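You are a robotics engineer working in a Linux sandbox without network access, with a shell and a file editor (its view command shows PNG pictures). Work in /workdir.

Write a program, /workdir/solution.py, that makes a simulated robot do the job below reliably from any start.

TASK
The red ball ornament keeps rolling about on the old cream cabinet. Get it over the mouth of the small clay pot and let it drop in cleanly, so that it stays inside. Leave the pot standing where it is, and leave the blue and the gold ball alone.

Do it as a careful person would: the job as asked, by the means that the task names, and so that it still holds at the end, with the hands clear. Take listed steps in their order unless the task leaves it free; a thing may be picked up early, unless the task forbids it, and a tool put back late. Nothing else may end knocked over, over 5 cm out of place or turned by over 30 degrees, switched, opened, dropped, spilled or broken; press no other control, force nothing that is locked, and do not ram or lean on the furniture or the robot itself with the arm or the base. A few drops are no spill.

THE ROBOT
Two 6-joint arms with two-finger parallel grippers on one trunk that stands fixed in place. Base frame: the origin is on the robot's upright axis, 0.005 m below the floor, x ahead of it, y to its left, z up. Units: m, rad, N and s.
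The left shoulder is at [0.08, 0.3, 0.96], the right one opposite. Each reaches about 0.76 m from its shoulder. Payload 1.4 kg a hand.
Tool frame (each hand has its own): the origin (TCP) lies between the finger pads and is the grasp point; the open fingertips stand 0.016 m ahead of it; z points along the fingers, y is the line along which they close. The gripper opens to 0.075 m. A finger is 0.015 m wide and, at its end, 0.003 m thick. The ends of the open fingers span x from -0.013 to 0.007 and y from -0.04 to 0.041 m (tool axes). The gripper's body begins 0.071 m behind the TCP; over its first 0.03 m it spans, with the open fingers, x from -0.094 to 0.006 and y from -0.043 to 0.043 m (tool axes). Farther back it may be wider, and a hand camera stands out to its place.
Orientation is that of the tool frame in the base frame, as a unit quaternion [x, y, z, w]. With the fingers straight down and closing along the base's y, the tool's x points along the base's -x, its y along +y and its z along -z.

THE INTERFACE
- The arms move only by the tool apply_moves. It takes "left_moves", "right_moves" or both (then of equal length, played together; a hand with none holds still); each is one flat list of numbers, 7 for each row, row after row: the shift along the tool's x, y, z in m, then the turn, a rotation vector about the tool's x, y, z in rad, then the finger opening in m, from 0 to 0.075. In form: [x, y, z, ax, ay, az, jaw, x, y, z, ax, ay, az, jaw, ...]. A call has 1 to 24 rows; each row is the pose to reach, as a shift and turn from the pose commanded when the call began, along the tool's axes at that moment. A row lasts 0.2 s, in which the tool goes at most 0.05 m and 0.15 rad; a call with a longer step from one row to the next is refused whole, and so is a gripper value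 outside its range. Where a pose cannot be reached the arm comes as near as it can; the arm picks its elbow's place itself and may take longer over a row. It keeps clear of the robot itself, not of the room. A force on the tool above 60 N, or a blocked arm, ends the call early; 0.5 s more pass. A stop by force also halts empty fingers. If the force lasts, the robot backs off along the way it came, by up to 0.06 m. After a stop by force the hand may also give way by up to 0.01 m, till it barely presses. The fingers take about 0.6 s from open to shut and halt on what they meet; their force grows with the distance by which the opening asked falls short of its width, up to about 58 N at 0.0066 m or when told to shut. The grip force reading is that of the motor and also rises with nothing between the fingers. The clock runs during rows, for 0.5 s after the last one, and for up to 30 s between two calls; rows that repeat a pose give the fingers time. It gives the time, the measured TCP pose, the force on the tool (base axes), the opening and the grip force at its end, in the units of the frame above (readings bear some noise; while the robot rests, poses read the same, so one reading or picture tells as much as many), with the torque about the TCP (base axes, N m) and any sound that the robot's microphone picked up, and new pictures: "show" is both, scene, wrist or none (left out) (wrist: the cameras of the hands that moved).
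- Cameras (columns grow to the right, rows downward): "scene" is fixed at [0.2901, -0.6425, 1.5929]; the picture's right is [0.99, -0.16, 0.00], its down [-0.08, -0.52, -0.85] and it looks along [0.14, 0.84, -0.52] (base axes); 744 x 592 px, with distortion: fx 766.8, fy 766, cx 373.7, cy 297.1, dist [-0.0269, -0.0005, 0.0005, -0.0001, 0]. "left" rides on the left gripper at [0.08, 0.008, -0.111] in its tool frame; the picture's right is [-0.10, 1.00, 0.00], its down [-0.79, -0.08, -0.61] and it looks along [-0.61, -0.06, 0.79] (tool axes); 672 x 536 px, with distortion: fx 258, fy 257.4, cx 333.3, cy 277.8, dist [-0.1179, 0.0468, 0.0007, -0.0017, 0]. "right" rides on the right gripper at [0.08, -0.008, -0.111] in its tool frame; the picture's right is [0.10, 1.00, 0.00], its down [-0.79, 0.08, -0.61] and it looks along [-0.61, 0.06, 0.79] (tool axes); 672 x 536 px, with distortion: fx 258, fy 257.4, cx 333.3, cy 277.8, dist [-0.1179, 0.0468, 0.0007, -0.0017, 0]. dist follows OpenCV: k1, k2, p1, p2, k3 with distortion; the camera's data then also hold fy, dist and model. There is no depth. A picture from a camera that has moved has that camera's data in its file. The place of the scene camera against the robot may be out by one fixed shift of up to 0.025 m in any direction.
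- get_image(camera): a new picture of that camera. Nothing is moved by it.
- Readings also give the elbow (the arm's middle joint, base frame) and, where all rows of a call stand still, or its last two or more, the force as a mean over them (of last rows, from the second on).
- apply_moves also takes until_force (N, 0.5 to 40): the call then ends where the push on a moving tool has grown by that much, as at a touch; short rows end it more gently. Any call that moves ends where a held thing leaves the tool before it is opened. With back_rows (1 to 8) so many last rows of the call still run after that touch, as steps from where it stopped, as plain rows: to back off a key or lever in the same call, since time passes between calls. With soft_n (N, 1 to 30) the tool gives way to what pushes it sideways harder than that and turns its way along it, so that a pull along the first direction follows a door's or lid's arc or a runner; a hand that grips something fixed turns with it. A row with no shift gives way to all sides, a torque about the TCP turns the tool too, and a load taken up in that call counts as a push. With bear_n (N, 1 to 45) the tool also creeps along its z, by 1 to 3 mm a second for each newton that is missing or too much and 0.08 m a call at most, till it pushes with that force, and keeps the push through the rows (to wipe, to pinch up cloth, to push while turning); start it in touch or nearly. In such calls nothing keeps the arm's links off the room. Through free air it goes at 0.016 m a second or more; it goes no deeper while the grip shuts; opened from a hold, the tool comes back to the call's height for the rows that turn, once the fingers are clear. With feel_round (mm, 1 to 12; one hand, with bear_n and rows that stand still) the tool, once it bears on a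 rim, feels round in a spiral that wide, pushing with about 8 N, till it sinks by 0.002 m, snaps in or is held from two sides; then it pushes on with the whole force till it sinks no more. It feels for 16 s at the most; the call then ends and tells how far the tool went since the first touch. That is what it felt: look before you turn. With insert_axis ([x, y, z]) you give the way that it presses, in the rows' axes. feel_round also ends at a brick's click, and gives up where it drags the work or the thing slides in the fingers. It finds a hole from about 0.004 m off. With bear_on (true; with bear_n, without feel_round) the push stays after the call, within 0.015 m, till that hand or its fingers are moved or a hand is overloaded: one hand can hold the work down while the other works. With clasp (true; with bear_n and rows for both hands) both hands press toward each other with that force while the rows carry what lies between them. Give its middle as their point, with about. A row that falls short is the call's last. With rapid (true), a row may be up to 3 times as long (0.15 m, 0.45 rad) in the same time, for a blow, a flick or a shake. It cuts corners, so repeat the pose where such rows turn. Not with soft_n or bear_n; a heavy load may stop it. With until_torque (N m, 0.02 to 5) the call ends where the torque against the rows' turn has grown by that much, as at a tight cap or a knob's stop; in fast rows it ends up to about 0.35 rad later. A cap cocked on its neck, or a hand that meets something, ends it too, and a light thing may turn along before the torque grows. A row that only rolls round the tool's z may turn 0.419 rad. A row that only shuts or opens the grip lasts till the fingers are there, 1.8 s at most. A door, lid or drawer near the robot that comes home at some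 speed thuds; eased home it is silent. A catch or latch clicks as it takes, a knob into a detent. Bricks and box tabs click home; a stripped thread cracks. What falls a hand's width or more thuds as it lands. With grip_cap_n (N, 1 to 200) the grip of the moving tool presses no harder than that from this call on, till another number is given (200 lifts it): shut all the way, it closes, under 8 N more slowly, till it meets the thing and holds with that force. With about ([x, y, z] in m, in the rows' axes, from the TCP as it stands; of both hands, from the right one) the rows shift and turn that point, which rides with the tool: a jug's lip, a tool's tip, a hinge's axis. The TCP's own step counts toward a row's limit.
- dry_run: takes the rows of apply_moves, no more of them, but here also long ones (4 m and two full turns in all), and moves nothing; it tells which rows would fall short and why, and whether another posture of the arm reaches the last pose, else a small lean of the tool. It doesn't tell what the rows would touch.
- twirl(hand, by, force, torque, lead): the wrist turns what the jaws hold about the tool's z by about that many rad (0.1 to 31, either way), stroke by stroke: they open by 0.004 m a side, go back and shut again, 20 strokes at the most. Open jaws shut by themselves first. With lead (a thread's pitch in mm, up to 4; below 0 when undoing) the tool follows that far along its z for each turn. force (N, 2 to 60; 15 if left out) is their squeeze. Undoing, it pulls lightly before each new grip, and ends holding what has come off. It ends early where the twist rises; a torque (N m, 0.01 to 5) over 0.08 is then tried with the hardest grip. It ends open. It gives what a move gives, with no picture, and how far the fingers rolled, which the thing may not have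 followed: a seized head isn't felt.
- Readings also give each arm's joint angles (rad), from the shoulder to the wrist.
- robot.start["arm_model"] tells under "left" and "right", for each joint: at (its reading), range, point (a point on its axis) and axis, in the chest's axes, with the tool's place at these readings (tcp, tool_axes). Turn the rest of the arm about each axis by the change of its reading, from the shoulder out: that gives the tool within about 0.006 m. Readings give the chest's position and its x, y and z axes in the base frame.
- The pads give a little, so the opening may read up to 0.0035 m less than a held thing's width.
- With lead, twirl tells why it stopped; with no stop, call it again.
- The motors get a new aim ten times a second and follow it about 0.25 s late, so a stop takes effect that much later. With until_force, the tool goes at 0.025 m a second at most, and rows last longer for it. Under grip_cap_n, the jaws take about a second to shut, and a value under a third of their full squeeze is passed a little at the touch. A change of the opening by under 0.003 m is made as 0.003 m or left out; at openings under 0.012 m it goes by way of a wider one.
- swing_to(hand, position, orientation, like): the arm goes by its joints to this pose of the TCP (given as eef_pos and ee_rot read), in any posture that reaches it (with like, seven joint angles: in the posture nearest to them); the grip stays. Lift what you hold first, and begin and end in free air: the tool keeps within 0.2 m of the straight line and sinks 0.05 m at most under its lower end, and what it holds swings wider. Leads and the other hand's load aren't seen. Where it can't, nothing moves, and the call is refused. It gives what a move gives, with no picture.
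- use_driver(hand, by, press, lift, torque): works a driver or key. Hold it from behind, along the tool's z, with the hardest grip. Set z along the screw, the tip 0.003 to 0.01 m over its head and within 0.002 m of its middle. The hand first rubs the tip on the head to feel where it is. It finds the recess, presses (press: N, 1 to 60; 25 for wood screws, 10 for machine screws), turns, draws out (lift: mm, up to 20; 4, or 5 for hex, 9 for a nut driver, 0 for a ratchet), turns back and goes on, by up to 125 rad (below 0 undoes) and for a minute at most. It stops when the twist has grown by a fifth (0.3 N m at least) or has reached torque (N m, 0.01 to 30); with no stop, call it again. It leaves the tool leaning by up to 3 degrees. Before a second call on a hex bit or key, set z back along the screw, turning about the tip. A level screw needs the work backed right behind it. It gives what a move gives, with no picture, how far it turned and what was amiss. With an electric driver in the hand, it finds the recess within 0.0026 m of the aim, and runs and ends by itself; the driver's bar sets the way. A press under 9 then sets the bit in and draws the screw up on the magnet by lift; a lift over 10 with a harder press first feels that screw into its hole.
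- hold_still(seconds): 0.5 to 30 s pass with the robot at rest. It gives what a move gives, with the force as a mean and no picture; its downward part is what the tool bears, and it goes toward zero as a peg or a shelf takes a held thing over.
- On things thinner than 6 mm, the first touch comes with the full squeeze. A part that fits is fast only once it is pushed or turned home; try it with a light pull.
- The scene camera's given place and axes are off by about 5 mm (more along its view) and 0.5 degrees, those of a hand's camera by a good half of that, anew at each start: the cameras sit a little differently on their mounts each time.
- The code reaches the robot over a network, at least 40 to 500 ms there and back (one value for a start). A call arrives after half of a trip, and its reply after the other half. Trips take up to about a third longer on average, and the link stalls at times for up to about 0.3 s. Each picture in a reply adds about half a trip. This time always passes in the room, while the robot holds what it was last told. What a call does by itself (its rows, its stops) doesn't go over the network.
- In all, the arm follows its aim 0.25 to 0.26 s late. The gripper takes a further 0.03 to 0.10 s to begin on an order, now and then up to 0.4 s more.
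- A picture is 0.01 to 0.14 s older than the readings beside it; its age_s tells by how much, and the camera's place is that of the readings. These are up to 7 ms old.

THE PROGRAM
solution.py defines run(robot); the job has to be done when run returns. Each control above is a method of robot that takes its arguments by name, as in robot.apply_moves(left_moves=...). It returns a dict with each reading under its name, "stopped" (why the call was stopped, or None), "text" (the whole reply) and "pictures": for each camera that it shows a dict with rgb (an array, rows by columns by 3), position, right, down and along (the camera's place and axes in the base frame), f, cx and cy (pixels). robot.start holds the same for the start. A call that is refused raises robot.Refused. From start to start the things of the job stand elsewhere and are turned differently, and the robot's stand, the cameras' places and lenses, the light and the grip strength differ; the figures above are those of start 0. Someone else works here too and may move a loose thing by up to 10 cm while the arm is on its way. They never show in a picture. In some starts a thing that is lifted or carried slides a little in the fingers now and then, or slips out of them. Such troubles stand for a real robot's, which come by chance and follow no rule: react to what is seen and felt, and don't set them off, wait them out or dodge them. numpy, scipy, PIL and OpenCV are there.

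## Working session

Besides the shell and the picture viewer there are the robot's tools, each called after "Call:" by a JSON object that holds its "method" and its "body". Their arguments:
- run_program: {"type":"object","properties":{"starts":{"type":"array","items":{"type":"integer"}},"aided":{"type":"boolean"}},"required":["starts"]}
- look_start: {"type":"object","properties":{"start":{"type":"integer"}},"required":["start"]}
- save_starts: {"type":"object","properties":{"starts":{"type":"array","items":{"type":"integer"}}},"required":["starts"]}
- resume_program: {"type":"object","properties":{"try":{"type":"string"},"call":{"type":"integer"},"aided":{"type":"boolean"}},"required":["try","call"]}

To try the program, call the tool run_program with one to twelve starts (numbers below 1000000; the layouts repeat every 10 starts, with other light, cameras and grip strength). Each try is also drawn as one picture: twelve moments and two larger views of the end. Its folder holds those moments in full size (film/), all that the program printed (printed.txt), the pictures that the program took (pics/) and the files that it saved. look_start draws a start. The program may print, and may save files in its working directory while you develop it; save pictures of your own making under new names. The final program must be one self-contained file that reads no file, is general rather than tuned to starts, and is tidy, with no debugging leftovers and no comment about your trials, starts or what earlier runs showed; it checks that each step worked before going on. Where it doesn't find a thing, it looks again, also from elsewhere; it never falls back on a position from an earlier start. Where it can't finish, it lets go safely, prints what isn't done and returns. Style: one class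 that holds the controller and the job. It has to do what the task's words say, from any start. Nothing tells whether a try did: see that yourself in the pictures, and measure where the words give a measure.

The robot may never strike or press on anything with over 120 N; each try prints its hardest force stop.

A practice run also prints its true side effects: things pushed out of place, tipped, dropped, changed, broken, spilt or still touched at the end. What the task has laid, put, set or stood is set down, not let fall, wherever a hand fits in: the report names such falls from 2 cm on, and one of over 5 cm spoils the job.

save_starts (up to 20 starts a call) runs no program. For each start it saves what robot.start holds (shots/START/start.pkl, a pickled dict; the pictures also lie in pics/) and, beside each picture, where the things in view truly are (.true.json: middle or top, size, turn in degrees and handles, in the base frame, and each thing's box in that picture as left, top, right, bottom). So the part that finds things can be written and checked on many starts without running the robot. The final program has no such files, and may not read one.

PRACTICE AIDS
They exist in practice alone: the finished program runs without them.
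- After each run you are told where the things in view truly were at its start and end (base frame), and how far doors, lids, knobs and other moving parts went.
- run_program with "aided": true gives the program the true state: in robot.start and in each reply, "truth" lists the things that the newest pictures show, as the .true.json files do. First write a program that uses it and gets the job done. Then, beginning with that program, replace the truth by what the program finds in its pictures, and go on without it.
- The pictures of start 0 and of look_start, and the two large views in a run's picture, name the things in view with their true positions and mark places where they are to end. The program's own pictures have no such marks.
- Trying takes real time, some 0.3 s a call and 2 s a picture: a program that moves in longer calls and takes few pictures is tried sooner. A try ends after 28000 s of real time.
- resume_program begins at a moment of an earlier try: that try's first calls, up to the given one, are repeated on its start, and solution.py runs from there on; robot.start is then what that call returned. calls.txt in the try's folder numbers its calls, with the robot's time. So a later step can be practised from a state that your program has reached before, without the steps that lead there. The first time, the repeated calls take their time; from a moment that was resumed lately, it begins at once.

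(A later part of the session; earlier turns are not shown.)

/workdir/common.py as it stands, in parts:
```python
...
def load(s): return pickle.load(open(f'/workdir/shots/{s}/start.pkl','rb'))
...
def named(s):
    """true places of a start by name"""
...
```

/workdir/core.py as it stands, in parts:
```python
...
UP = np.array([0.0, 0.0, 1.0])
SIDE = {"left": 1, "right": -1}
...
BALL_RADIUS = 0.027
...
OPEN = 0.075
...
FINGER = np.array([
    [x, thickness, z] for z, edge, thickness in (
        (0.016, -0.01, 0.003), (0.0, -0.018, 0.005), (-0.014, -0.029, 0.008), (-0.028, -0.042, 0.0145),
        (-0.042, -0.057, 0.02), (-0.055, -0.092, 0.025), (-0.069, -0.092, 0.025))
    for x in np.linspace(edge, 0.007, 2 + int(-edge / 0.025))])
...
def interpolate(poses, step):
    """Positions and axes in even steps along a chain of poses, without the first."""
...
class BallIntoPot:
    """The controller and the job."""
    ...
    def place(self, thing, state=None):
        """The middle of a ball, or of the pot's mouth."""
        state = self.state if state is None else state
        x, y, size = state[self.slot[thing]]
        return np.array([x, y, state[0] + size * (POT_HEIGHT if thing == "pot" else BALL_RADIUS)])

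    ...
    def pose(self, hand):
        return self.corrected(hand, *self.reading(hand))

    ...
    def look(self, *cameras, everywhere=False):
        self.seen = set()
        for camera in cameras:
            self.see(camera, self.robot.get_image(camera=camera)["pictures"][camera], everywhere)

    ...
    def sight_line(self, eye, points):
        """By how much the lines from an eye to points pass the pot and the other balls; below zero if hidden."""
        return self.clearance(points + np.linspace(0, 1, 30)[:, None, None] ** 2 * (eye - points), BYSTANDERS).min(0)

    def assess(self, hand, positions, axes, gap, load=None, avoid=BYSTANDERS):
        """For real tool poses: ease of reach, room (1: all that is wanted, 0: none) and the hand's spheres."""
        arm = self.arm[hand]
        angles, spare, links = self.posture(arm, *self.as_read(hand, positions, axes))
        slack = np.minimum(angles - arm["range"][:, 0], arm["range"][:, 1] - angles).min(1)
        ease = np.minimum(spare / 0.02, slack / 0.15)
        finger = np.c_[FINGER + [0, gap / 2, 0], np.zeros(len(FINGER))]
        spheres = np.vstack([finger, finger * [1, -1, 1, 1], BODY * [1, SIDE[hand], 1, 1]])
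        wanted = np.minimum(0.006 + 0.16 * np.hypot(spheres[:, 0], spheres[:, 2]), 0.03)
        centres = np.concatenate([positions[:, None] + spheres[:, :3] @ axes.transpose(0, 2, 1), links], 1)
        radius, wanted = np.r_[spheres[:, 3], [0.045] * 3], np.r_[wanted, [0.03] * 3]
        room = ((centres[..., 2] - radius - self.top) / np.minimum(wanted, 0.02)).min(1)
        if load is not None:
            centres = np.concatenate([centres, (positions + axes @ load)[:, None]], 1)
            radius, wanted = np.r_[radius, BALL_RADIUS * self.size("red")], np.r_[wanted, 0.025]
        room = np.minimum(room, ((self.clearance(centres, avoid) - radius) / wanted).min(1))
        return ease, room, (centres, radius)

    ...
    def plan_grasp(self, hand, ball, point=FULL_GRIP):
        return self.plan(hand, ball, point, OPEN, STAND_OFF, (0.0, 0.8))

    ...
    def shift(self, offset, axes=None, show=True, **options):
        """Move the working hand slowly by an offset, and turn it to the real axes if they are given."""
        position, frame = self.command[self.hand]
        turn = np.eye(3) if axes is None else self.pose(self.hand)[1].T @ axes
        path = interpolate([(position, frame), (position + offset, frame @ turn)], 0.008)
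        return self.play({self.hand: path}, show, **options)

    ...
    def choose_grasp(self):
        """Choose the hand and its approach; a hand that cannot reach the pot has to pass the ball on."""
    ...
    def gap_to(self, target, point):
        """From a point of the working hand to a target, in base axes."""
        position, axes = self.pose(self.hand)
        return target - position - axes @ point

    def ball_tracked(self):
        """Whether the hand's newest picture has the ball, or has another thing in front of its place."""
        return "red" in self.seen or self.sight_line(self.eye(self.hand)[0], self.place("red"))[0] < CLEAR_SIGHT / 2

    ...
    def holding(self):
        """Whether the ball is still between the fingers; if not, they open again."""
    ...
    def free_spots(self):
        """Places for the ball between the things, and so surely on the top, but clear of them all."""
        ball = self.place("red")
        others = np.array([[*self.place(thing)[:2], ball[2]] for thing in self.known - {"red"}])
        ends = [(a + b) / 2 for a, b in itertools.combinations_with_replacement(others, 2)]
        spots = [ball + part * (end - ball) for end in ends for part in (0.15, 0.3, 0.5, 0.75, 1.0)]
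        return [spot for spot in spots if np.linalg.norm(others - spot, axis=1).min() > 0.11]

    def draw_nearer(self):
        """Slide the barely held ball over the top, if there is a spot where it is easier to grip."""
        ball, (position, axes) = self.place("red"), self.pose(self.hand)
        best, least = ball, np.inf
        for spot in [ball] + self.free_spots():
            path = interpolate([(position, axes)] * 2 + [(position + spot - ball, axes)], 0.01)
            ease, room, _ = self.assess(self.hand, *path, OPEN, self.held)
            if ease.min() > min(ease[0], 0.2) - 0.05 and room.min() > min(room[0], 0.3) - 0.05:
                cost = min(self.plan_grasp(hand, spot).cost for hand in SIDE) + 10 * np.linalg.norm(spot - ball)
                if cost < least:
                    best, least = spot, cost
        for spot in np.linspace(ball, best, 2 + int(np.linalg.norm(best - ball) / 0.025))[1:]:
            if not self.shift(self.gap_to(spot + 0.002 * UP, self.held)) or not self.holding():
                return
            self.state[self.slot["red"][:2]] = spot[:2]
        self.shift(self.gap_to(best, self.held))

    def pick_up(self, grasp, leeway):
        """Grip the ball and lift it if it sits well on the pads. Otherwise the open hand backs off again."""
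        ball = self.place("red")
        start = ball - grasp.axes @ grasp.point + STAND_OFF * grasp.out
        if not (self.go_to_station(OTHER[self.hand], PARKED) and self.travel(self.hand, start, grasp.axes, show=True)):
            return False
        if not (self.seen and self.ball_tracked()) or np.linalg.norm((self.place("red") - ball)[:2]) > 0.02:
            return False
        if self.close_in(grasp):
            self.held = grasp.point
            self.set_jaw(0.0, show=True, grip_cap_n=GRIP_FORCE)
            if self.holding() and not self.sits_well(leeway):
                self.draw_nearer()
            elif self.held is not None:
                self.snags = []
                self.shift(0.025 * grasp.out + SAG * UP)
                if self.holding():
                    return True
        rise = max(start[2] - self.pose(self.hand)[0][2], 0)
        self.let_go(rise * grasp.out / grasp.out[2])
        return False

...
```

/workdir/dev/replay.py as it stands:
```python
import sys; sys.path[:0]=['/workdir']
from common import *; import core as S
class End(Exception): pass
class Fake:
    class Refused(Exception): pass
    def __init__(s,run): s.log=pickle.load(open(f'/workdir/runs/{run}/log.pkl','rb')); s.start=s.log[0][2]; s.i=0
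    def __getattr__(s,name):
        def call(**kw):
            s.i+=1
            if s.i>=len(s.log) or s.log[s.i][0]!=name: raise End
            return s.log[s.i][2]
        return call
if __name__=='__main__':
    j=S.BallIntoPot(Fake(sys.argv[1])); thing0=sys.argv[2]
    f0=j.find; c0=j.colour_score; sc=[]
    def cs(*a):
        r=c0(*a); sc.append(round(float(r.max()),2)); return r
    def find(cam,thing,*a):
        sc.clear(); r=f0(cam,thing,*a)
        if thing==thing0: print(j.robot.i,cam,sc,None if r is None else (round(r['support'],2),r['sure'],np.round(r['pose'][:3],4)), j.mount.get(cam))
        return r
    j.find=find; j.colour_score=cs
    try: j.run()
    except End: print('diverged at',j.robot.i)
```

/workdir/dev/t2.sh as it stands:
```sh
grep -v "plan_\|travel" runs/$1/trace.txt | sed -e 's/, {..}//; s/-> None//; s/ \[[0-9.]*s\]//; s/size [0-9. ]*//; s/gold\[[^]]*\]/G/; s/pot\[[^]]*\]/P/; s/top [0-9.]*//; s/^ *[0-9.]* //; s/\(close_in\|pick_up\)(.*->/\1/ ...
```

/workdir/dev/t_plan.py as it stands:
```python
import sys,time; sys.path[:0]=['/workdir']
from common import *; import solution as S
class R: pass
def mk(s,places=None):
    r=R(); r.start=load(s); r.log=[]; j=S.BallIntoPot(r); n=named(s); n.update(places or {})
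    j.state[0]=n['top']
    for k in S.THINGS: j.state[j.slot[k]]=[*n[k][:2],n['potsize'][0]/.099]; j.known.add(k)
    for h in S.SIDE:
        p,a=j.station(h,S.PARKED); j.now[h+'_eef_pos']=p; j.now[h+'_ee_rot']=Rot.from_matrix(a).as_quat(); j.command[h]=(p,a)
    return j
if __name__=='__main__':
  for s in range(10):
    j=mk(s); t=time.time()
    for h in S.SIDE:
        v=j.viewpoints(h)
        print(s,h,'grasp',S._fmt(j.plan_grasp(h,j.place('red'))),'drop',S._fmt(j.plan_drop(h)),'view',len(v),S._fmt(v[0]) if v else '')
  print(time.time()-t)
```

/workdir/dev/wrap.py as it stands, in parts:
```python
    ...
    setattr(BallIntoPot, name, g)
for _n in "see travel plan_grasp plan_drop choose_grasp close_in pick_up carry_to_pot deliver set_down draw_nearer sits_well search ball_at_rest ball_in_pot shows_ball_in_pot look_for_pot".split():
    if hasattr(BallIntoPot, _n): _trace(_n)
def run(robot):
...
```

```bash
cd /workdir && python - <<'E'
s=open('core.py').read()
def rep(old,new,n=1):
    global s
    assert s.count(old)==n,(old,s.count(old))
    s=s.replace(old,new)
rep('''        finger = np.c_[FINGER + [0, gap / 2, 0], np.zeros(len(FINGER))]
''','''        back, face = FINGER + [0, gap / 2, 0], FINGER * [1, 0, 1] + [0, BALL_RADIUS, 0]
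        finger = np.pad(np.vstack([back, (back + face) / 2, face]), ((0, 0), (0, 1)))
''')
old=s[s.index("    def draw_nearer(self):"):s.index("    def pick_up(self")]
rep(old,'''    def slide_clear(self):
        """Slide the poorly held ball over the top, if there is a spot where it is easier to grip."""
        ball, axes = self.place("red"), self.pose(self.hand)[1]
        best, least = (ball, axes), np.inf
        for spot in [ball] + self.free_spots():
            grasp = {hand: self.plan_grasp(hand, spot) for hand in SIDE}
            cost = min(approach.cost for approach in grasp.values()) + 10 * np.linalg.norm(spot - ball)
            for goal in ((spot, axes), (spot, grasp[self.hand].axes)):
                spots, frames = interpolate([(ball, axes), (ball, axes), goal], 0.01)
                ease, room, _ = self.assess(self.hand, spots - frames @ self.held, frames, OPEN, self.held)
                if cost < least and ease.min() > min(ease[0], 0.2) - 0.05 and room.min() > min(room[0], 0.3) - 0.05:
                    best, least = goal, cost
        for spot, frame in zip(*interpolate([(ball, axes), best], 0.025)):
            if not self.shift(self.gap_to(spot + 0.002 * UP, self.held), frame) or not self.holding():
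                return
            self.state[self.slot["red"][:2]] = spot[:2]
        self.snags = [best[1] @ axes.T @ snag for snag in self.snags]
        self.shift(self.gap_to(best[0], self.held))

''')
rep('self.draw_nearer()','self.slide_clear()')
open('core.py','w').write(s)
E
sed -i 's/draw_nearer/slide_clear/' dev/wrap.py; grep -n "draw_nearer\|gripper_force" dev/t_mock.py; awk 'length>120' core.py; cat core.py dev/wrap.py > solution.py;  OMP_NUM_THREADS=1 python dev/t_cmp3.py /tmp/v10.pkl
python - <<'E'
import pickle,numpy as np
np.set_printoptions(linewidth=200,suppress=True,precision=3)
for v in (8,10):
    R=pickle.load(open(f'/tmp/v{v}.pkl','rb'))
    print('v',v,len(R),'none',np.isnan(R[:,4]).sum(),'depth>0',(R[:,4]>0).sum(),np.sort(1000*np.nan_to_num(R[:,4]))[::-1][:6].round(),'room<.3',(R[:,5]<.3).sum(),'<.5',(R[:,5]<.5).sum(),'<.7',(R[:,5]<.7).sum(),'top<.5',(R[:,6]<.5).sum(),'ease<.3',(R[:,7]<.3).sum(),'<.6',(R[:,7]<.6).sum(),'max tilt',np.nanmax(R[:,10]).round(),'max side',np.nanmax(abs(R[:,11])).round())
print(R[R[:,1]==0][:,[0,4,5,6,7,8,9,10,11,13,14]])
E
```

```text
v 8 216 none 0 depth>0 3 [ 6.  3.  2. -0. -6. -6.] room<.3 6 <.5 21 <.7 60 top<.5 21 ease<.3 20 <.6 56 max tilt 71.0 max side 39.0
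v 10 216 none 0 depth>0 3 [ 6.  3.  2. -0. -1. -6.] room<.3 6 <.5 21 <.7 61 top<.5 21 ease<.3 20 <.6 56 max tilt 71.0 max side 39.0
[[  0.     -0.195   1.156   1.156   4.552   0.003  -6.959  31.513   0.    -26.72   48.071]
 [  1.     -0.071   1.169   1.169   1.755   0.003   9.243  47.154   0.504   1.24   34.607]
 [  2.     -0.006   0.505   0.63    0.972   0.008 -44.537  37.643 -15.797 -21.692  31.513]
 [  3.     -0.071   1.025   1.025   1.185   0.003  13.271  47.384   0.     -0.285  44.748]
 [  4.     -0.223   1.187   1.187   3.849   0.003  17.222  31.513   0.      7.854  46.352]
 [  5.     -0.182   1.094   1.094   4.368   0.003 -14.807  31.513   0.    -25.982  72.307]
 [  6.     -0.09    0.996   1.215   1.      0.003  -9.886  48.243   0.    -43.108  65.89 ]
 [  7.     -0.115   1.063   1.063   2.352   0.003 -29.089  31.513   0.    -42.09   48.071]
 [  8.     -0.156   1.107   1.107   0.996   0.003  25.366  36.497   0.      5.432  31.513]
 [  9.     -0.244   1.001   1.001   4.536   0.003  33.456  31.513   0.     13.832  31.513]]
```

Call:
{"method": "resume_program", "body": {"try": "016_start1006", "call": 10, "aided": true}}

```text
start 1006: the program ran to its end; ended at 243 s after 109 calls; force stops 0; side effects: none; picture: runs/019_start1006/film.png
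truly, at the start (base frame, m): ball ornament middle [0.643, 0.045, 0.94], turned -69.0 degrees; clay pot middle [0.543, -0.152, 0.957], turned -58.0 degrees; old cabinet left drawer middle [0.6, 0.279, 0.766], slid to 0.0 (shut 0.0, open 0.38); ball ornament middle [0.596, 0.145, 0.94], turned -173.0 degrees; old cabinet right drawer middle [0.646, -0.098, 0.766], slid to 0.0 (shut 0.0, open 0.38)
truly, at the end (base frame, m): ball ornament middle [0.543, -0.152, 0.938], turned 21.0 degrees; clay pot middle [0.543, -0.152, 0.957], turned -58.0 degrees; ball ornament middle [0.596, 0.145, 0.94], turned -173.0 degrees; old cabinet left drawer middle [0.6, 0.279, 0.766], slid to 0.0 (shut 0.0, open 0.38)
truly, parts that move: old cabinet left drawer slides from 0 (shut) to 380 (open) mm: 0 at the start, 0 to 0 on the way, 0 at the end; old cabinet right drawer slides from 0 (shut) to 380 (open) mm: 0 at the start, 0 to 0 on the way, 0 at the end
Done: the red ball lies in the clay pot.
```

```bash
cd /workdir && sh dev/t2.sh 019_start1006 | grep -v "gerr" | sed 's/blue\[[^]]*\]/B/' | cut -c1-150; python dev/events.py runs/019_*
```

```text
#0 see(scene)  P B G  
#4 see(right, True)  P B G red[0.659, 0.141]  
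#4 choose_grasp() -> (1.432, True, [-0.001, 0.0, 0.008], <head -3 tilt 45 side -3>, [-0.4655, 0.0449, 0.8839])
#12 close_in True
#13 see(left)  B G  held [-1.  0.  8.] derr [-116.6 -292.9   84.9] gap 0.0596
#13 sits_well(0.009) -> False
#14 see(left)  B G  held [-1.  0.  8.] derr [-116.6 -292.9   85. ] gap 0.0596
#15 see(left)  B G  held [-1.  0.  8.] derr [-117.2 -292.7   85.1] gap 0.0596
#15 slide_clear() 
#18 pick_up False
#19 ball_at_rest(left) -> False
#23 ball_at_rest(left) -> True
#23 search() -> True
#23 choose_grasp() -> (4.332, True, [-0.001, 0.0, 0.008], <head -4 tilt 44 side -4>, [-0.4568, 0.0618, 0.8874])
#29 close_in True
#30 see(left)  B G  held [-1.  0.  8.] derr [-111.3 -290.5   88. ] gap 0.0594
#30 sits_well(0.009) -> False
#31 see(left)  B G  held [-1.  0.  8.] derr [-113.4 -291.2   83.7] gap 0.0592
#32 see(left)  B G  held [-1.  0.  8.] derr [-113.3 -291.7   86.2] gap 0.0592
#32 slide_clear() 
#35 pick_up False
#38 ball_at_rest(left) -> True
#38 choose_grasp() -> (7.584, True, [-0.001, 0.0, 0.008], <head -3 tilt 45 side -3>, [-0.4592, 0.042, 0.8873])
#45 close_in True
#46 see(left)  B G  held [-1.  0.  8.] derr [-116.8 -290.3   83.8] gap 0.0596
#46 sits_well(0.010) -> False
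#47 see(left)  B G  held [-1.  0.  8.] derr [-116.6 -290.4   84.1] gap 0.0596
#48 see(left)  B G  held [-1.  0.  8.] derr [-118.4 -290.2   84.4] gap 0.0596
#48 slide_clear() 
#51 pick_up False
#54 ball_at_rest(left) -> True
#54 choose_grasp() -> (10.865, True, [-0.001, 0.0, 0.008], <head -2 tilt 46 side -2>, [-0.4696, 0.0362, 0.8821])
#63 close_in True
#64 see(left)  B G  held [-1.  0.  8.] derr [-118.8 -287.6   85.5] gap 0.0601
#64 sits_well(0.010) -> True
#65 see(left)  B G  held [-1.  0.  8.] derr [-108.7 -290.8   69.7] gap 0.0601
#65 pick_up True
!! apply_moves stopped in row 12 (left hand): the held thing left the tool; the commanded pose is now the measured one ['stopped in row 12 (left hand)
#66 carry_to_pot(<head -42 tilt 67 side 0>) -> False
#67 deliver() -> False
#70 ball_at_rest(left) -> True
#70 choose_grasp() -> (0.288, True, [-0.004, 0.0, 0.003], <head -58 tilt 51 side 3>, [-0.2654, 0.3801, 0.886])
#78 close_in True
#79 see(left)  G red[0.594, -0.055]  held [-4.1  3.   2.4] derr [-48.9 -92.4  88.5] gap 0.062
#79 sits_well(0.011) -> False
#80 see(left)  G red[0.593, -0.055]  held [-4.   3.2  2.3] derr [-43.3 -97.1  88.2] gap 0.062
#81 see(left)  G red[0.594, -0.04]  held [-4.2  3.1  2.5] derr [ -43.8 -118.8   88.1] gap 0.062
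#82 see(left)  G red[0.594, -0.024]  held [-4.2  3.2  2.5] derr [ -44.3 -122.    88.1] gap 0.062
#82 slide_clear() 
#85 pick_up False
#88 ball_at_rest(left) -> True
#88 choose_grasp() -> (0.354, True, [-0.004, 0.0, 0.003], <head -9 tilt 49 side -2>, [-0.4136, 0.0893, 0.9061])
#96 close_in True
#97 see(right)  P B red[0.589, -0.025]  held [-4.9  0.4  3.2] derr [ -46.9 -118.5   89.9] gap 0.0547
#97 sits_well(0.011) -> True
#98 see(right)  P B red[0.589, -0.025]  held [-4.   0.3  3.3] derr [ -35.2 -114.4   73.3] gap 0.0545
#98 pick_up True
#99 see(right)  P B red[0.59, -0.024]  held [-4.7  0.1  5.3] derr [ 12.2  -9.1 -38.9] gap 0.0543
#100 see(right)  P B red[0.589, -0.024]  held [-3.9  0.3  4.3] derr [  0.3  -0.7 -22. ] gap 0.0543
#101 see(right)  P B red[0.589, -0.024]  held [-2.5  0.4  3.3] derr [-2.1  2.2  3.9] gap 0.0543
#101 carry_to_pot(<head 18 tilt 34 side 0>) -> True
#104 deliver() -> True
#105 shows_ball_in_pot(right) -> True
#105 ball_in_pot() -> True
019_start1006 #16 rel[121, 296, -73] #33 rel[123, 295, -71] #49 rel[125, 293, -73] #66 STOP stopped in row 12 (left hand): the held thing left the tool; the commanded pose is now the measured one #67 rel[43, 88, -73] #79 red[6, 0, 0] #83 rel[45, 117, -73] #102 rel[7, -4, 12] | held [-1, 0, 8] [-2, 0, 3] sits_well#13 ball_at_rest#19 sits_well#30 sits_well#46 travel#66 carry_to_pot#66 deliver#67 sits_well#79
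```

```bash
cd /workdir && cat > dev/t_slide.py <<'E'
import sys; sys.path[:0]=['/workdir','/workdir/dev']
from replay import *
np.set_printoptions(linewidth=200,precision=2,suppress=True)
j=S.BallIntoPot(Fake('019_start1006'))
def probe():
    self=j; ball,axes=self.place('red'),self.pose(self.hand)[1]
    print(ball,self.place('blue'))
    for spot in [ball]+self.free_spots():
        if np.linalg.norm(spot-ball)>.2: continue
        g={h:self.plan_grasp(h,spot) for h in S.SIDE}; o=[]
        for goal in ((spot,axes),(spot,g[self.hand].axes)):
            spots,frames=S.interpolate([(ball,axes),(ball,axes),goal],.01)
            e,r,_=self.assess(self.hand,spots-frames@self.held,frames,S.OPEN,self.held)
            r2=self.assess(self.hand,spots-frames@self.held,frames,S.OPEN)[1]
            z=goal[1][:,2]
            o.append(f"head {np.degrees(np.arctan2(z[1],z[0])):.0f} ease {e[0]:.2f}>{e.min():.2f} room {r[0]:.2f}>{r.min():.2f} hand {r2.min():.2f}")
        print(spot[:2],[round(float(x.cost),1) for x in g.values()],' | '.join(o))
    raise SystemExit
j.slide_clear=probe; j.run()
E
python dev/t_slide.py
```

```text
[0.66 0.14 0.94] [0.59 0.15 0.94]
[0.66 0.14] [5.4, 229.9] head -3 ease 1.07>1.07 room 0.44>0.44 hand 0.72 | head -4 ease 1.07>0.78 room 0.44>0.44 hand 0.72
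[0.7  0.06] [8.4, 181.8] head -3 ease 1.07>-2.17 room 0.44>0.43 hand 0.43 | head -8 ease 1.07>0.22 room 0.44>0.27 hand 0.27
[0.73 0.01] [199.7, 191.3] head -3 ease 1.07>-4.50 room 0.44>0.43 hand 0.43 | head -33 ease 1.07>0.28 room 0.44>-1.32 hand -1.32
[0.69 0.05] [7.5, 124.1] head -3 ease 1.07>-1.97 room 0.44>0.31 hand 0.31 | head -7 ease 1.07>0.23 room 0.44>0.09 hand 0.09
[0.7  0.01] [129.0, 126.8] head -3 ease 1.07>-3.10 room 0.44>0.31 hand 0.31 | head -24 ease 1.07>0.21 room 0.44>0.01 hand 0.01
[0.66 0.06] [3.6, 6.0] head -3 ease 1.07>-0.56 room 0.44>0.20 hand 0.20 | head -5 ease 1.07>0.69 room 0.44>0.16 hand 0.16
[0.67 0.  ] [5.8, 4.5] head -3 ease 1.07>-1.92 room 0.44>0.20 hand 0.20 | head -32 ease 1.07>0.43 room 0.44>0.17 hand 0.17
[0.59 0.04] [0.1, 1.1] head -3 ease 1.07>1.07 room 0.44>-1.26 hand -1.26 | head -52 ease 1.07>1.07 room 0.44>-0.26 hand -0.26
[ 0.57 -0.  ] [0.1, 1.4] head -3 ease 1.07>1.07 room 0.44>-1.25 hand -1.25 | head -52 ease 1.07>1.07 room 0.44>-0.27 hand -0.27
[ 0.6 -0. ] [0.1, 2.3] head -3 ease 1.07>0.48 room 0.44>-0.72 hand -0.72 | head -52 ease 1.07>1.00 room 0.44>-0.26 hand -0.26
```

```bash
cd /workdir && python - <<'E'
s=open('core.py').read()
old=s[s.index("    def slide_clear(self):"):s.index("    def pick_up(self")]
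s=s.replace(old,'''    def slide_clear(self):
        """Skim the poorly held ball over the top, if there is a spot where it is easier to grip."""
        ball, axes = self.place("red"), self.pose(self.hand)[1]
        best, least = None, min(self.plan_grasp(hand, ball).cost for hand in SIDE)
        for spot in self.free_spots():
            grasp = {hand: self.plan_grasp(hand, spot) for hand in SIDE}
            cost = min(approach.cost for approach in grasp.values()) + 10 * np.linalg.norm(spot - ball)
            for lift, frame in itertools.product((0.002 * UP, 0.01 * UP), (axes, grasp[self.hand].axes)):
                way = [(ball, axes), (ball + lift, axes), (spot + lift, frame), (spot, frame)]
                spots, frames = interpolate(way[:1] + way, 0.01)
                ease, room, _ = self.assess(self.hand, spots - frames @ self.held, frames, OPEN, self.held)
                if cost < least and ease.min() > min(ease[0], 0.2) - 0.1 and room.min() > min(room[0], 0.3) - 0.05:
                    best, least = way, cost
        if best is None:
            return
        for spot, frame in zip(*interpolate(best, 0.02)):
            if not self.shift(self.gap_to(spot, self.held), frame) or not self.holding():
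                return
            self.state[self.slot["red"][:2]] = spot[:2]
        self.snags = [best[-1][1] @ axes.T @ snag for snag in self.snags]

''')
open('core.py','w').write(s)
E
awk 'length>120' core.py; cat core.py dev/wrap.py > solution.py
```

```text
(no output)
```

Call:
{"method": "resume_program", "body": {"try": "016_start1006", "call": 10, "aided": true}}

```text
start 1006: the program ran to its end; ended at 162 s after 74 calls; force stops 0; side effects: none; picture: runs/020_start1006/film.png
truly, at the start (base frame, m): ball ornament middle [0.643, 0.045, 0.94], turned -69.0 degrees; clay pot middle [0.543, -0.152, 0.957], turned -58.0 degrees; old cabinet left drawer middle [0.6, 0.279, 0.766], slid to 0.0 (shut 0.0, open 0.38); ball ornament middle [0.596, 0.145, 0.94], turned -173.0 degrees; old cabinet right drawer middle [0.646, -0.098, 0.766], slid to 0.0 (shut 0.0, open 0.38)
truly, at the end (base frame, m): ball ornament middle [0.542, -0.153, 0.939], turned 3.0 degrees; clay pot middle [0.543, -0.153, 0.957], turned -58.0 degrees; ball ornament middle [0.596, 0.145, 0.94], turned -173.0 degrees; old cabinet left drawer middle [0.6, 0.279, 0.766], slid to 0.0 (shut 0.0, open 0.38)
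truly, parts that move: old cabinet left drawer slides from 0 (shut) to 380 (open) mm: 0 at the start, 0 to 0 on the way, 0 at the end; old cabinet right drawer slides from 0 (shut) to 380 (open) mm: 0 at the start, 0 to 0 on the way, 0 at the end
Done: the red ball lies in the clay pot.
```

```bash
cd /workdir && R=$(ls runs | tail -1); sh dev/t2.sh $R | grep -v "gerr" | sed 's/blue\[[^]]*\]/B/' | cut -c1-130; python dev/events.py runs/$R; cat dev/t_mock.py
```

```text
#0 see(scene)  P B G  
#4 see(right, True)  P B G red[0.658, 0.14]  
#4 choose_grasp() -> (1.337, True, [-0.001, 0.0, 0.008], <head -5 tilt 44 side -5>, [-0.4562, 0.0717, 0.887])
#12 close_in True
#13 see(left)  B G  held [-1.  0.  8.] derr [-111.6 -293.6   87. ] gap 0.0587
#13 sits_well(0.009) -> False
#13 slide_clear() 
#16 pick_up False
#19 ball_at_rest(left) -> True
#19 choose_grasp() -> (4.320, True, [-0.001, 0.0, 0.008], <head -6 tilt 43 side -5>, [-0.4652, 0.0807, 0.8815])
#26 close_in True
#27 see(left)  B G  held [-1.  0.  8.] derr [-115.5 -293.2   88.7] gap 0.0609
#27 sits_well(0.009) -> False
#28 see(left)  B G  held [-1.  0.  8.] derr [-115.5 -293.2   88.5] gap 0.0609
#29 see(left)  B G  held [-1.  0.  8.] derr [-113.1 -282.7   87.6] gap 0.0606
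#30 see(left)  B G red[0.658, 0.128]  held [-3.9 -3.3 13. ] derr [-118.4 -257.2   87.9] gap 0.0605
#31 see(left)  B G red[0.659, 0.111]  held [-3.3 -3.  12.4] derr [-117.  -245.3   88.3] gap 0.0603
#32 see(left)  G red[0.66, 0.094]  held [-0.6 -1.5  7.5] derr [-111.1 -228.5   77.8] gap 0.0603
#33 see(left)  B G red[0.662, 0.078]  held [-1.  -1.8  8.9] derr [-119.  -211.2   79.1] gap 0.0603
#34 see(left)  B G red[0.663, 0.061]  held [-0.9 -1.4  7.6] derr [-118.9 -208.7   85.9] gap 0.0603
#34 slide_clear() 
#37 pick_up False
#40 ball_at_rest(left) -> True
#40 choose_grasp() -> (3.588, True, [-0.001, 0.0, 0.008], <head 33 tilt 57 side -15>, [-0.5012, -0.1647, 0.8495])
#44 close_in False
#45 pick_up False
#48 ball_at_rest(right) -> True
#48 choose_grasp() -> (5.539, True, [-0.001, 0.0, 0.008], <head 30 tilt 59 side -19>, [-0.5556, -0.1283, 0.8215])
#59 close_in True
#60 see(right)  B red[0.667, 0.051]  held [1.5 0.6 9.4] derr [-118.7 -202.2   88.1] gap 0.0519
#60 sits_well(0.010) -> True
#61 see(right)  B red[0.668, 0.052]  held [1.6 0.6 9.4] derr [-108.2 -201.8   79.3] gap 0.0519
#61 pick_up True
#62 see(right)  P B  held [1.6 0.6 9.4] derr [-19.1   8.4 -31.8] gap 0.0519
#63 see(right)  P B red[0.668, 0.052]  held [ 1.2  0.8 10.2] derr [ -4.9   9.9 -18.3] gap 0.0519
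#64 see(right)  P B red[0.669, 0.052]  held [1.9 0.3 9.8] derr [  0.8  -0.6 -19. ] gap 0.0519
#65 see(right)  P B red[0.668, 0.052]  held [1.7 0.4 9.6] derr [  2.3  -0.3 -10.4] gap 0.0519
#66 see(right)  P B red[0.668, 0.052]  held [1.4 0.9 9.9] derr [ 0.7 -1.3 -3.9] gap 0.0519
#66 carry_to_pot(<head 17 tilt 39 side 0>) -> True
#69 deliver() -> True
#70 shows_ball_in_pot(right) -> True
#70 ball_in_pot() -> True
020_start1006 #14 rel[120, 297, -73] #35 rel[127, 209, -71] #67 rel[4, 5, 20] | held [-1, 0, 8] [1, 0, 9] sits_well#13 sits_well#27 close_in#44
"""logic-level mock: ideal arms, sightings from a toy world, random mishaps"""
import sys,io,contextlib,traceback,collections; sys.path[:0]=['/workdir','/workdir/dev']
from common import *; import core as S
from multiprocessing import Pool
class Mock:
    class Refused(Exception): pass
    def __init__(m,seed):
        m.rng=r=np.random.default_rng(seed); m.start=load(seed%10); n=named(seed%10); m.top=n['top']; m.k=n['potsize'][0]/.099
        m.P={t:np.array([*n[t][:2],m.top+.027*m.k]) for t in S.THINGS}; m.now={k:v for k,v in m.start.items() if k not in('pictures','arm_model')}
        m.by=None; m.calls=0; m.rows=0; m.ev=[]; m.inpot=False
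        m.kind=['slip','pot','stop','blind','refuse','gone','far'][seed//10%7]; m.at=r.integers(4,20); m.slip=r.integers(3,40)
    def free(m,t,p,lo,hi):
        for _ in range(999):
            a=m.rng.uniform(0,6.283); q=p[:2]+m.rng.uniform(lo,hi)*np.array([np.cos(a),np.sin(a)]); rad=lambda t:.05 if t=='pot' else .027
            if .38<q[0]<.72 and -.38<q[1]<.45 and all(np.linalg.norm(q-m.P[o][:2])>rad(t)+rad(o)+.015 for o in S.THINGS if o!=t): return np.array([*q,m.top+.027*m.k])
    def pose(m,h): return np.array(m.now[h+'_eef_pos']),Rot.from_quat(m.now[h+'_ee_rot']).as_matrix()
    def land(m,roll):
        m.by=None; b=m.P['red']; m.inpot=np.linalg.norm((b-m.P['pot'])[:2])<.016
        if not m.inpot and not roll and b[2]-m.top>.045: m.ev.append('LETFALL')
        m.P['red']=m.free('red',b,0,.15) if roll and not m.inpot else np.array([*b[:2],m.top+.027*m.k])
    def apply_moves(m,show='none',grip_cap_n=None,**moves):
        m.calls+=1; stop=None
        if m.calls>600: raise RuntimeError('loop')
        if m.calls==m.at:
            if m.kind=='pot' and not m.inpot: m.P['pot']=m.free('pot',m.P['pot'],.04,.1); m.ev.append(f'pot@{m.at}')
            if m.kind=='refuse': m.ev.append(f'refuse@{m.at}'); raise m.Refused('x')
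        if m.calls==3 and m.kind=='far': m.P['red']=m.free('red',np.array([.55,-.35*np.sign(m.P['pot'][1])]),0,.08)
        for key,v in moves.items():
            h=key[:-6]; R=np.reshape(v,(-1,7)); p,a=m.pose(h); assert len(R)<=24 and np.isfinite(R).all()
            st=np.diff(np.vstack([np.zeros(7),R]),axis=0); assert np.linalg.norm(st[:,:3],axis=1).max()<.05
            for i,row in enumerate(R):
                q,b=p+a@row[:3],a@S.turned(row[3:6]); m.now[h+'_eef_pos']=q; m.now[h+'_ee_rot']=Rot.from_matrix(b).as_quat(); gap=row[6]
                if m.by==h:
                    m.P['red']=q+b@m.off; m.rows+=1
                    if gap>.054*m.k: m.land(False)
                    elif m.kind in('slip','gone') and m.rows==m.slip:
                        m.land(True); stop='left'; m.ev.append(f'slip@{m.slip}'); gap=m.rng.choice([0,.02,.05])
                        if m.kind=='gone' and not m.inpot: m.P['red'][:]=9
                    else: gap=.05
                elif gap==0 and np.linalg.norm(m.P['red']-q)<.02: m.by=h; m.off=(m.P['red']-q)@b; gap=.05
                m.now[h+'_finger_gap']=gap
                if m.kind=='stop' and m.calls==m.at and i>=len(R)//2: stop='force'; m.ev.append(f'stop@{m.at}')
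                if stop: break
        return dict(m.now,stopped=stop,text='',pictures={k[:-6]:None for k in moves} if show=='wrist' else {})
    def hold_still(m,seconds): return dict(m.now,stopped=None,text='')
    def get_image(m,camera): return {'pictures':{camera:None}}
class J(S.BallIntoPot):
    def see(j,camera,picture,everywhere=False):
        m=j.robot; j.state[0]=m.top
        for t in S.THINGS:
            if m.kind=='blind' and m.rng.random()<.12: continue
            if t=='red' and j.held is not None:
                if m.by==camera: j.held=m.off; j.seen.add(t)
            elif not(t=='red' and(m.inpot or m.P[t][0]>2)) and(everywhere or np.linalg.norm((j.place(t)-m.P[t])[:2])<.14):
                j.state[j.slot[t]]=[*m.P[t][:2],m.k]; j.known.add(t); j.seen.add(t)
    def shows_ball_in_pot(j,camera): return j.robot.inpot and camera!='scene'
def one(seed):
    m=Mock(seed); out=io.StringIO()
    try:
        with contextlib.redirect_stdout(out): J(m).run()
    except Exception: out.write(traceback.format_exc()[-400:])
    parked=all(m.pose(h)[0][0]<.31 for h in S.SIDE); txt=out.getvalue().strip()
    ok=parked and m.by is None and 'LETFALL' not in m.ev and(m.inpot and txt.startswith('Done') or m.P['red'][0]>2 and txt.startswith('Not done'))
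    if not ok: print(seed,m.kind,m.ev,m.calls,'inpot',m.inpot,'parked',parked,m.by,m.P['red'].round(3),m.P['pot'].round(3),txt,flush=True)
    return m.kind,bool(ok)
if __name__=='__main__': print(collections.Counter(Pool(2).map(one,range(*map(int,sys.argv[1:])),1)))
```

```bash
cd /workdir && cp core.py dev/core_v11.py && sed -i "s/                m.now\[h+'_finger_gap'\]=gap$/                m.now[h+'_finger_gap']=gap; m.now[h+'_gripper_force']=10.*(m.by==h or gap==0)/" dev/t_mock.py && grep -c gripper_force dev/t_mock.py && cat > dev/t_near.py <<'E'
import sys; sys.path[:0]=['/workdir','/workdir/dev']
from t_tote2 import *
def one2(a):
    s,k=a; rng=np.random.default_rng(1000*s+k); n=named(s); tries=0
    while 1:
        t=rng.uniform(0,6.283); p=n['red'][:2]+rng.uniform(.04,.11)*np.array([np.cos(t),np.sin(t)])
        gaps={o:np.linalg.norm(p-n[o][:2])-(.04 if o=='pot' else .027)-.027 for o in S.BYSTANDERS}; o=min(gaps,key=gaps.get)
        if gaps[o]<.001: continue
        tries+=1
        if gaps[o]<.05: break
        if tries>300: return s,tries,None
    j=mk(s); j.state[j.slot['red'][:2]]=p; g=j.choose_grasp()
    if g is None: return s,tries,(p.round(3).tolist(),o,round(1000*gaps[o]),'NONE',0)
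    P=j.place('red')-g.axes@g.point; eye=P+g.axes@j.pictures[j.hand]['offset']
    s0,s1=(j.sight_line(eye+d*g.out,j.place('red'))[0] for d in (0,.085))
    return s,tries,(p.round(3).tolist(),o,round(1000*gaps[o]),'edge' if g.point[0]>.01 else 'ok',int(s0<.0075)+int(s1<.0075))
if __name__=='__main__':
    R=Pool(2).map(one2,[(s,k) for s in range(10) for k in range(24)],1)
    for s in range(10):
        Q=[r for r in R if r[0]==s]; V=[r[2] for r in Q if r[2]]
        print(s,f"near share {len(V)/sum(r[1] for r in Q):.2f} hidden end {sum(v[4]==1 for v in V)} all way {sum(v[4]==2 for v in V)}/{len(V)}",[v for v in V if v[3]!='ok'])
E
time OMP_NUM_THREADS=1 python dev/t_near.py
```

```text
1
0 near share 0.12 hidden end 0 all way 0/24 []
1 near share 0.34 hidden end 0 all way 0/24 [([0.747, -0.171], 'gold', 6, 'edge', 0), ([0.738, -0.165], 'gold', 8, 'edge', 0)]
2 near share 0.32 hidden end 0 all way 5/24 [([0.559, 0.096], 'pot', 4, 'edge', 2)]
3 near share 0.38 hidden end 0 all way 4/24 [([0.734, -0.121], 'gold', 7, 'edge', 0), ([0.749, -0.11], 'gold', 20, 'edge', 0), ([0.736, -0.124], 'gold', 4, 'edge', 0)]
4 near share 0.47 hidden end 0 all way 0/24 []
5 near share 0.31 hidden end 0 all way 0/24 []
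6 near share 0.42 hidden end 5 all way 2/24 []
7 near share 0.29 hidden end 0 all way 0/24 []
8 near share 0.18 hidden end 0 all way 0/24 []
9 near share 0.32 hidden end 0 all way 0/24 []
real	3m4.631s
user	5m46.396s
sys	0m17.691s
```

```bash
cd /workdir && time OMP_NUM_THREADS=1 timeout 570 python dev/t_mock.py 60 200 2>&1 | tail -15
```

```text
Counter({('far', True): 20, ('slip', True): 20, ('pot', True): 20, ('stop', True): 20, ('blind', True): 20, ('refuse', True): 20, ('gone', True): 20})
real	5m1.272s
user	9m37.479s
sys	0m16.506s
```

```bash
cd /workdir && python - <<'E'
s=open('core.py').read()
old='''        if not (self.seen and self.ball_tracked()) or np.linalg.norm((self.place("red") - ball)[:2]) > 0.02:
'''
assert s.count(old)==1
s=s.replace(old,'''        if not self.seen:
            return False
        if "red" not in self.seen:
            self.look("scene")
        if not self.ball_tracked() or np.linalg.norm((self.place("red") - ball)[:2]) > 0.02:
''')
open('core.py','w').write(s)
E
cat core.py dev/wrap.py > solution.py
```

```text
(no output)
```

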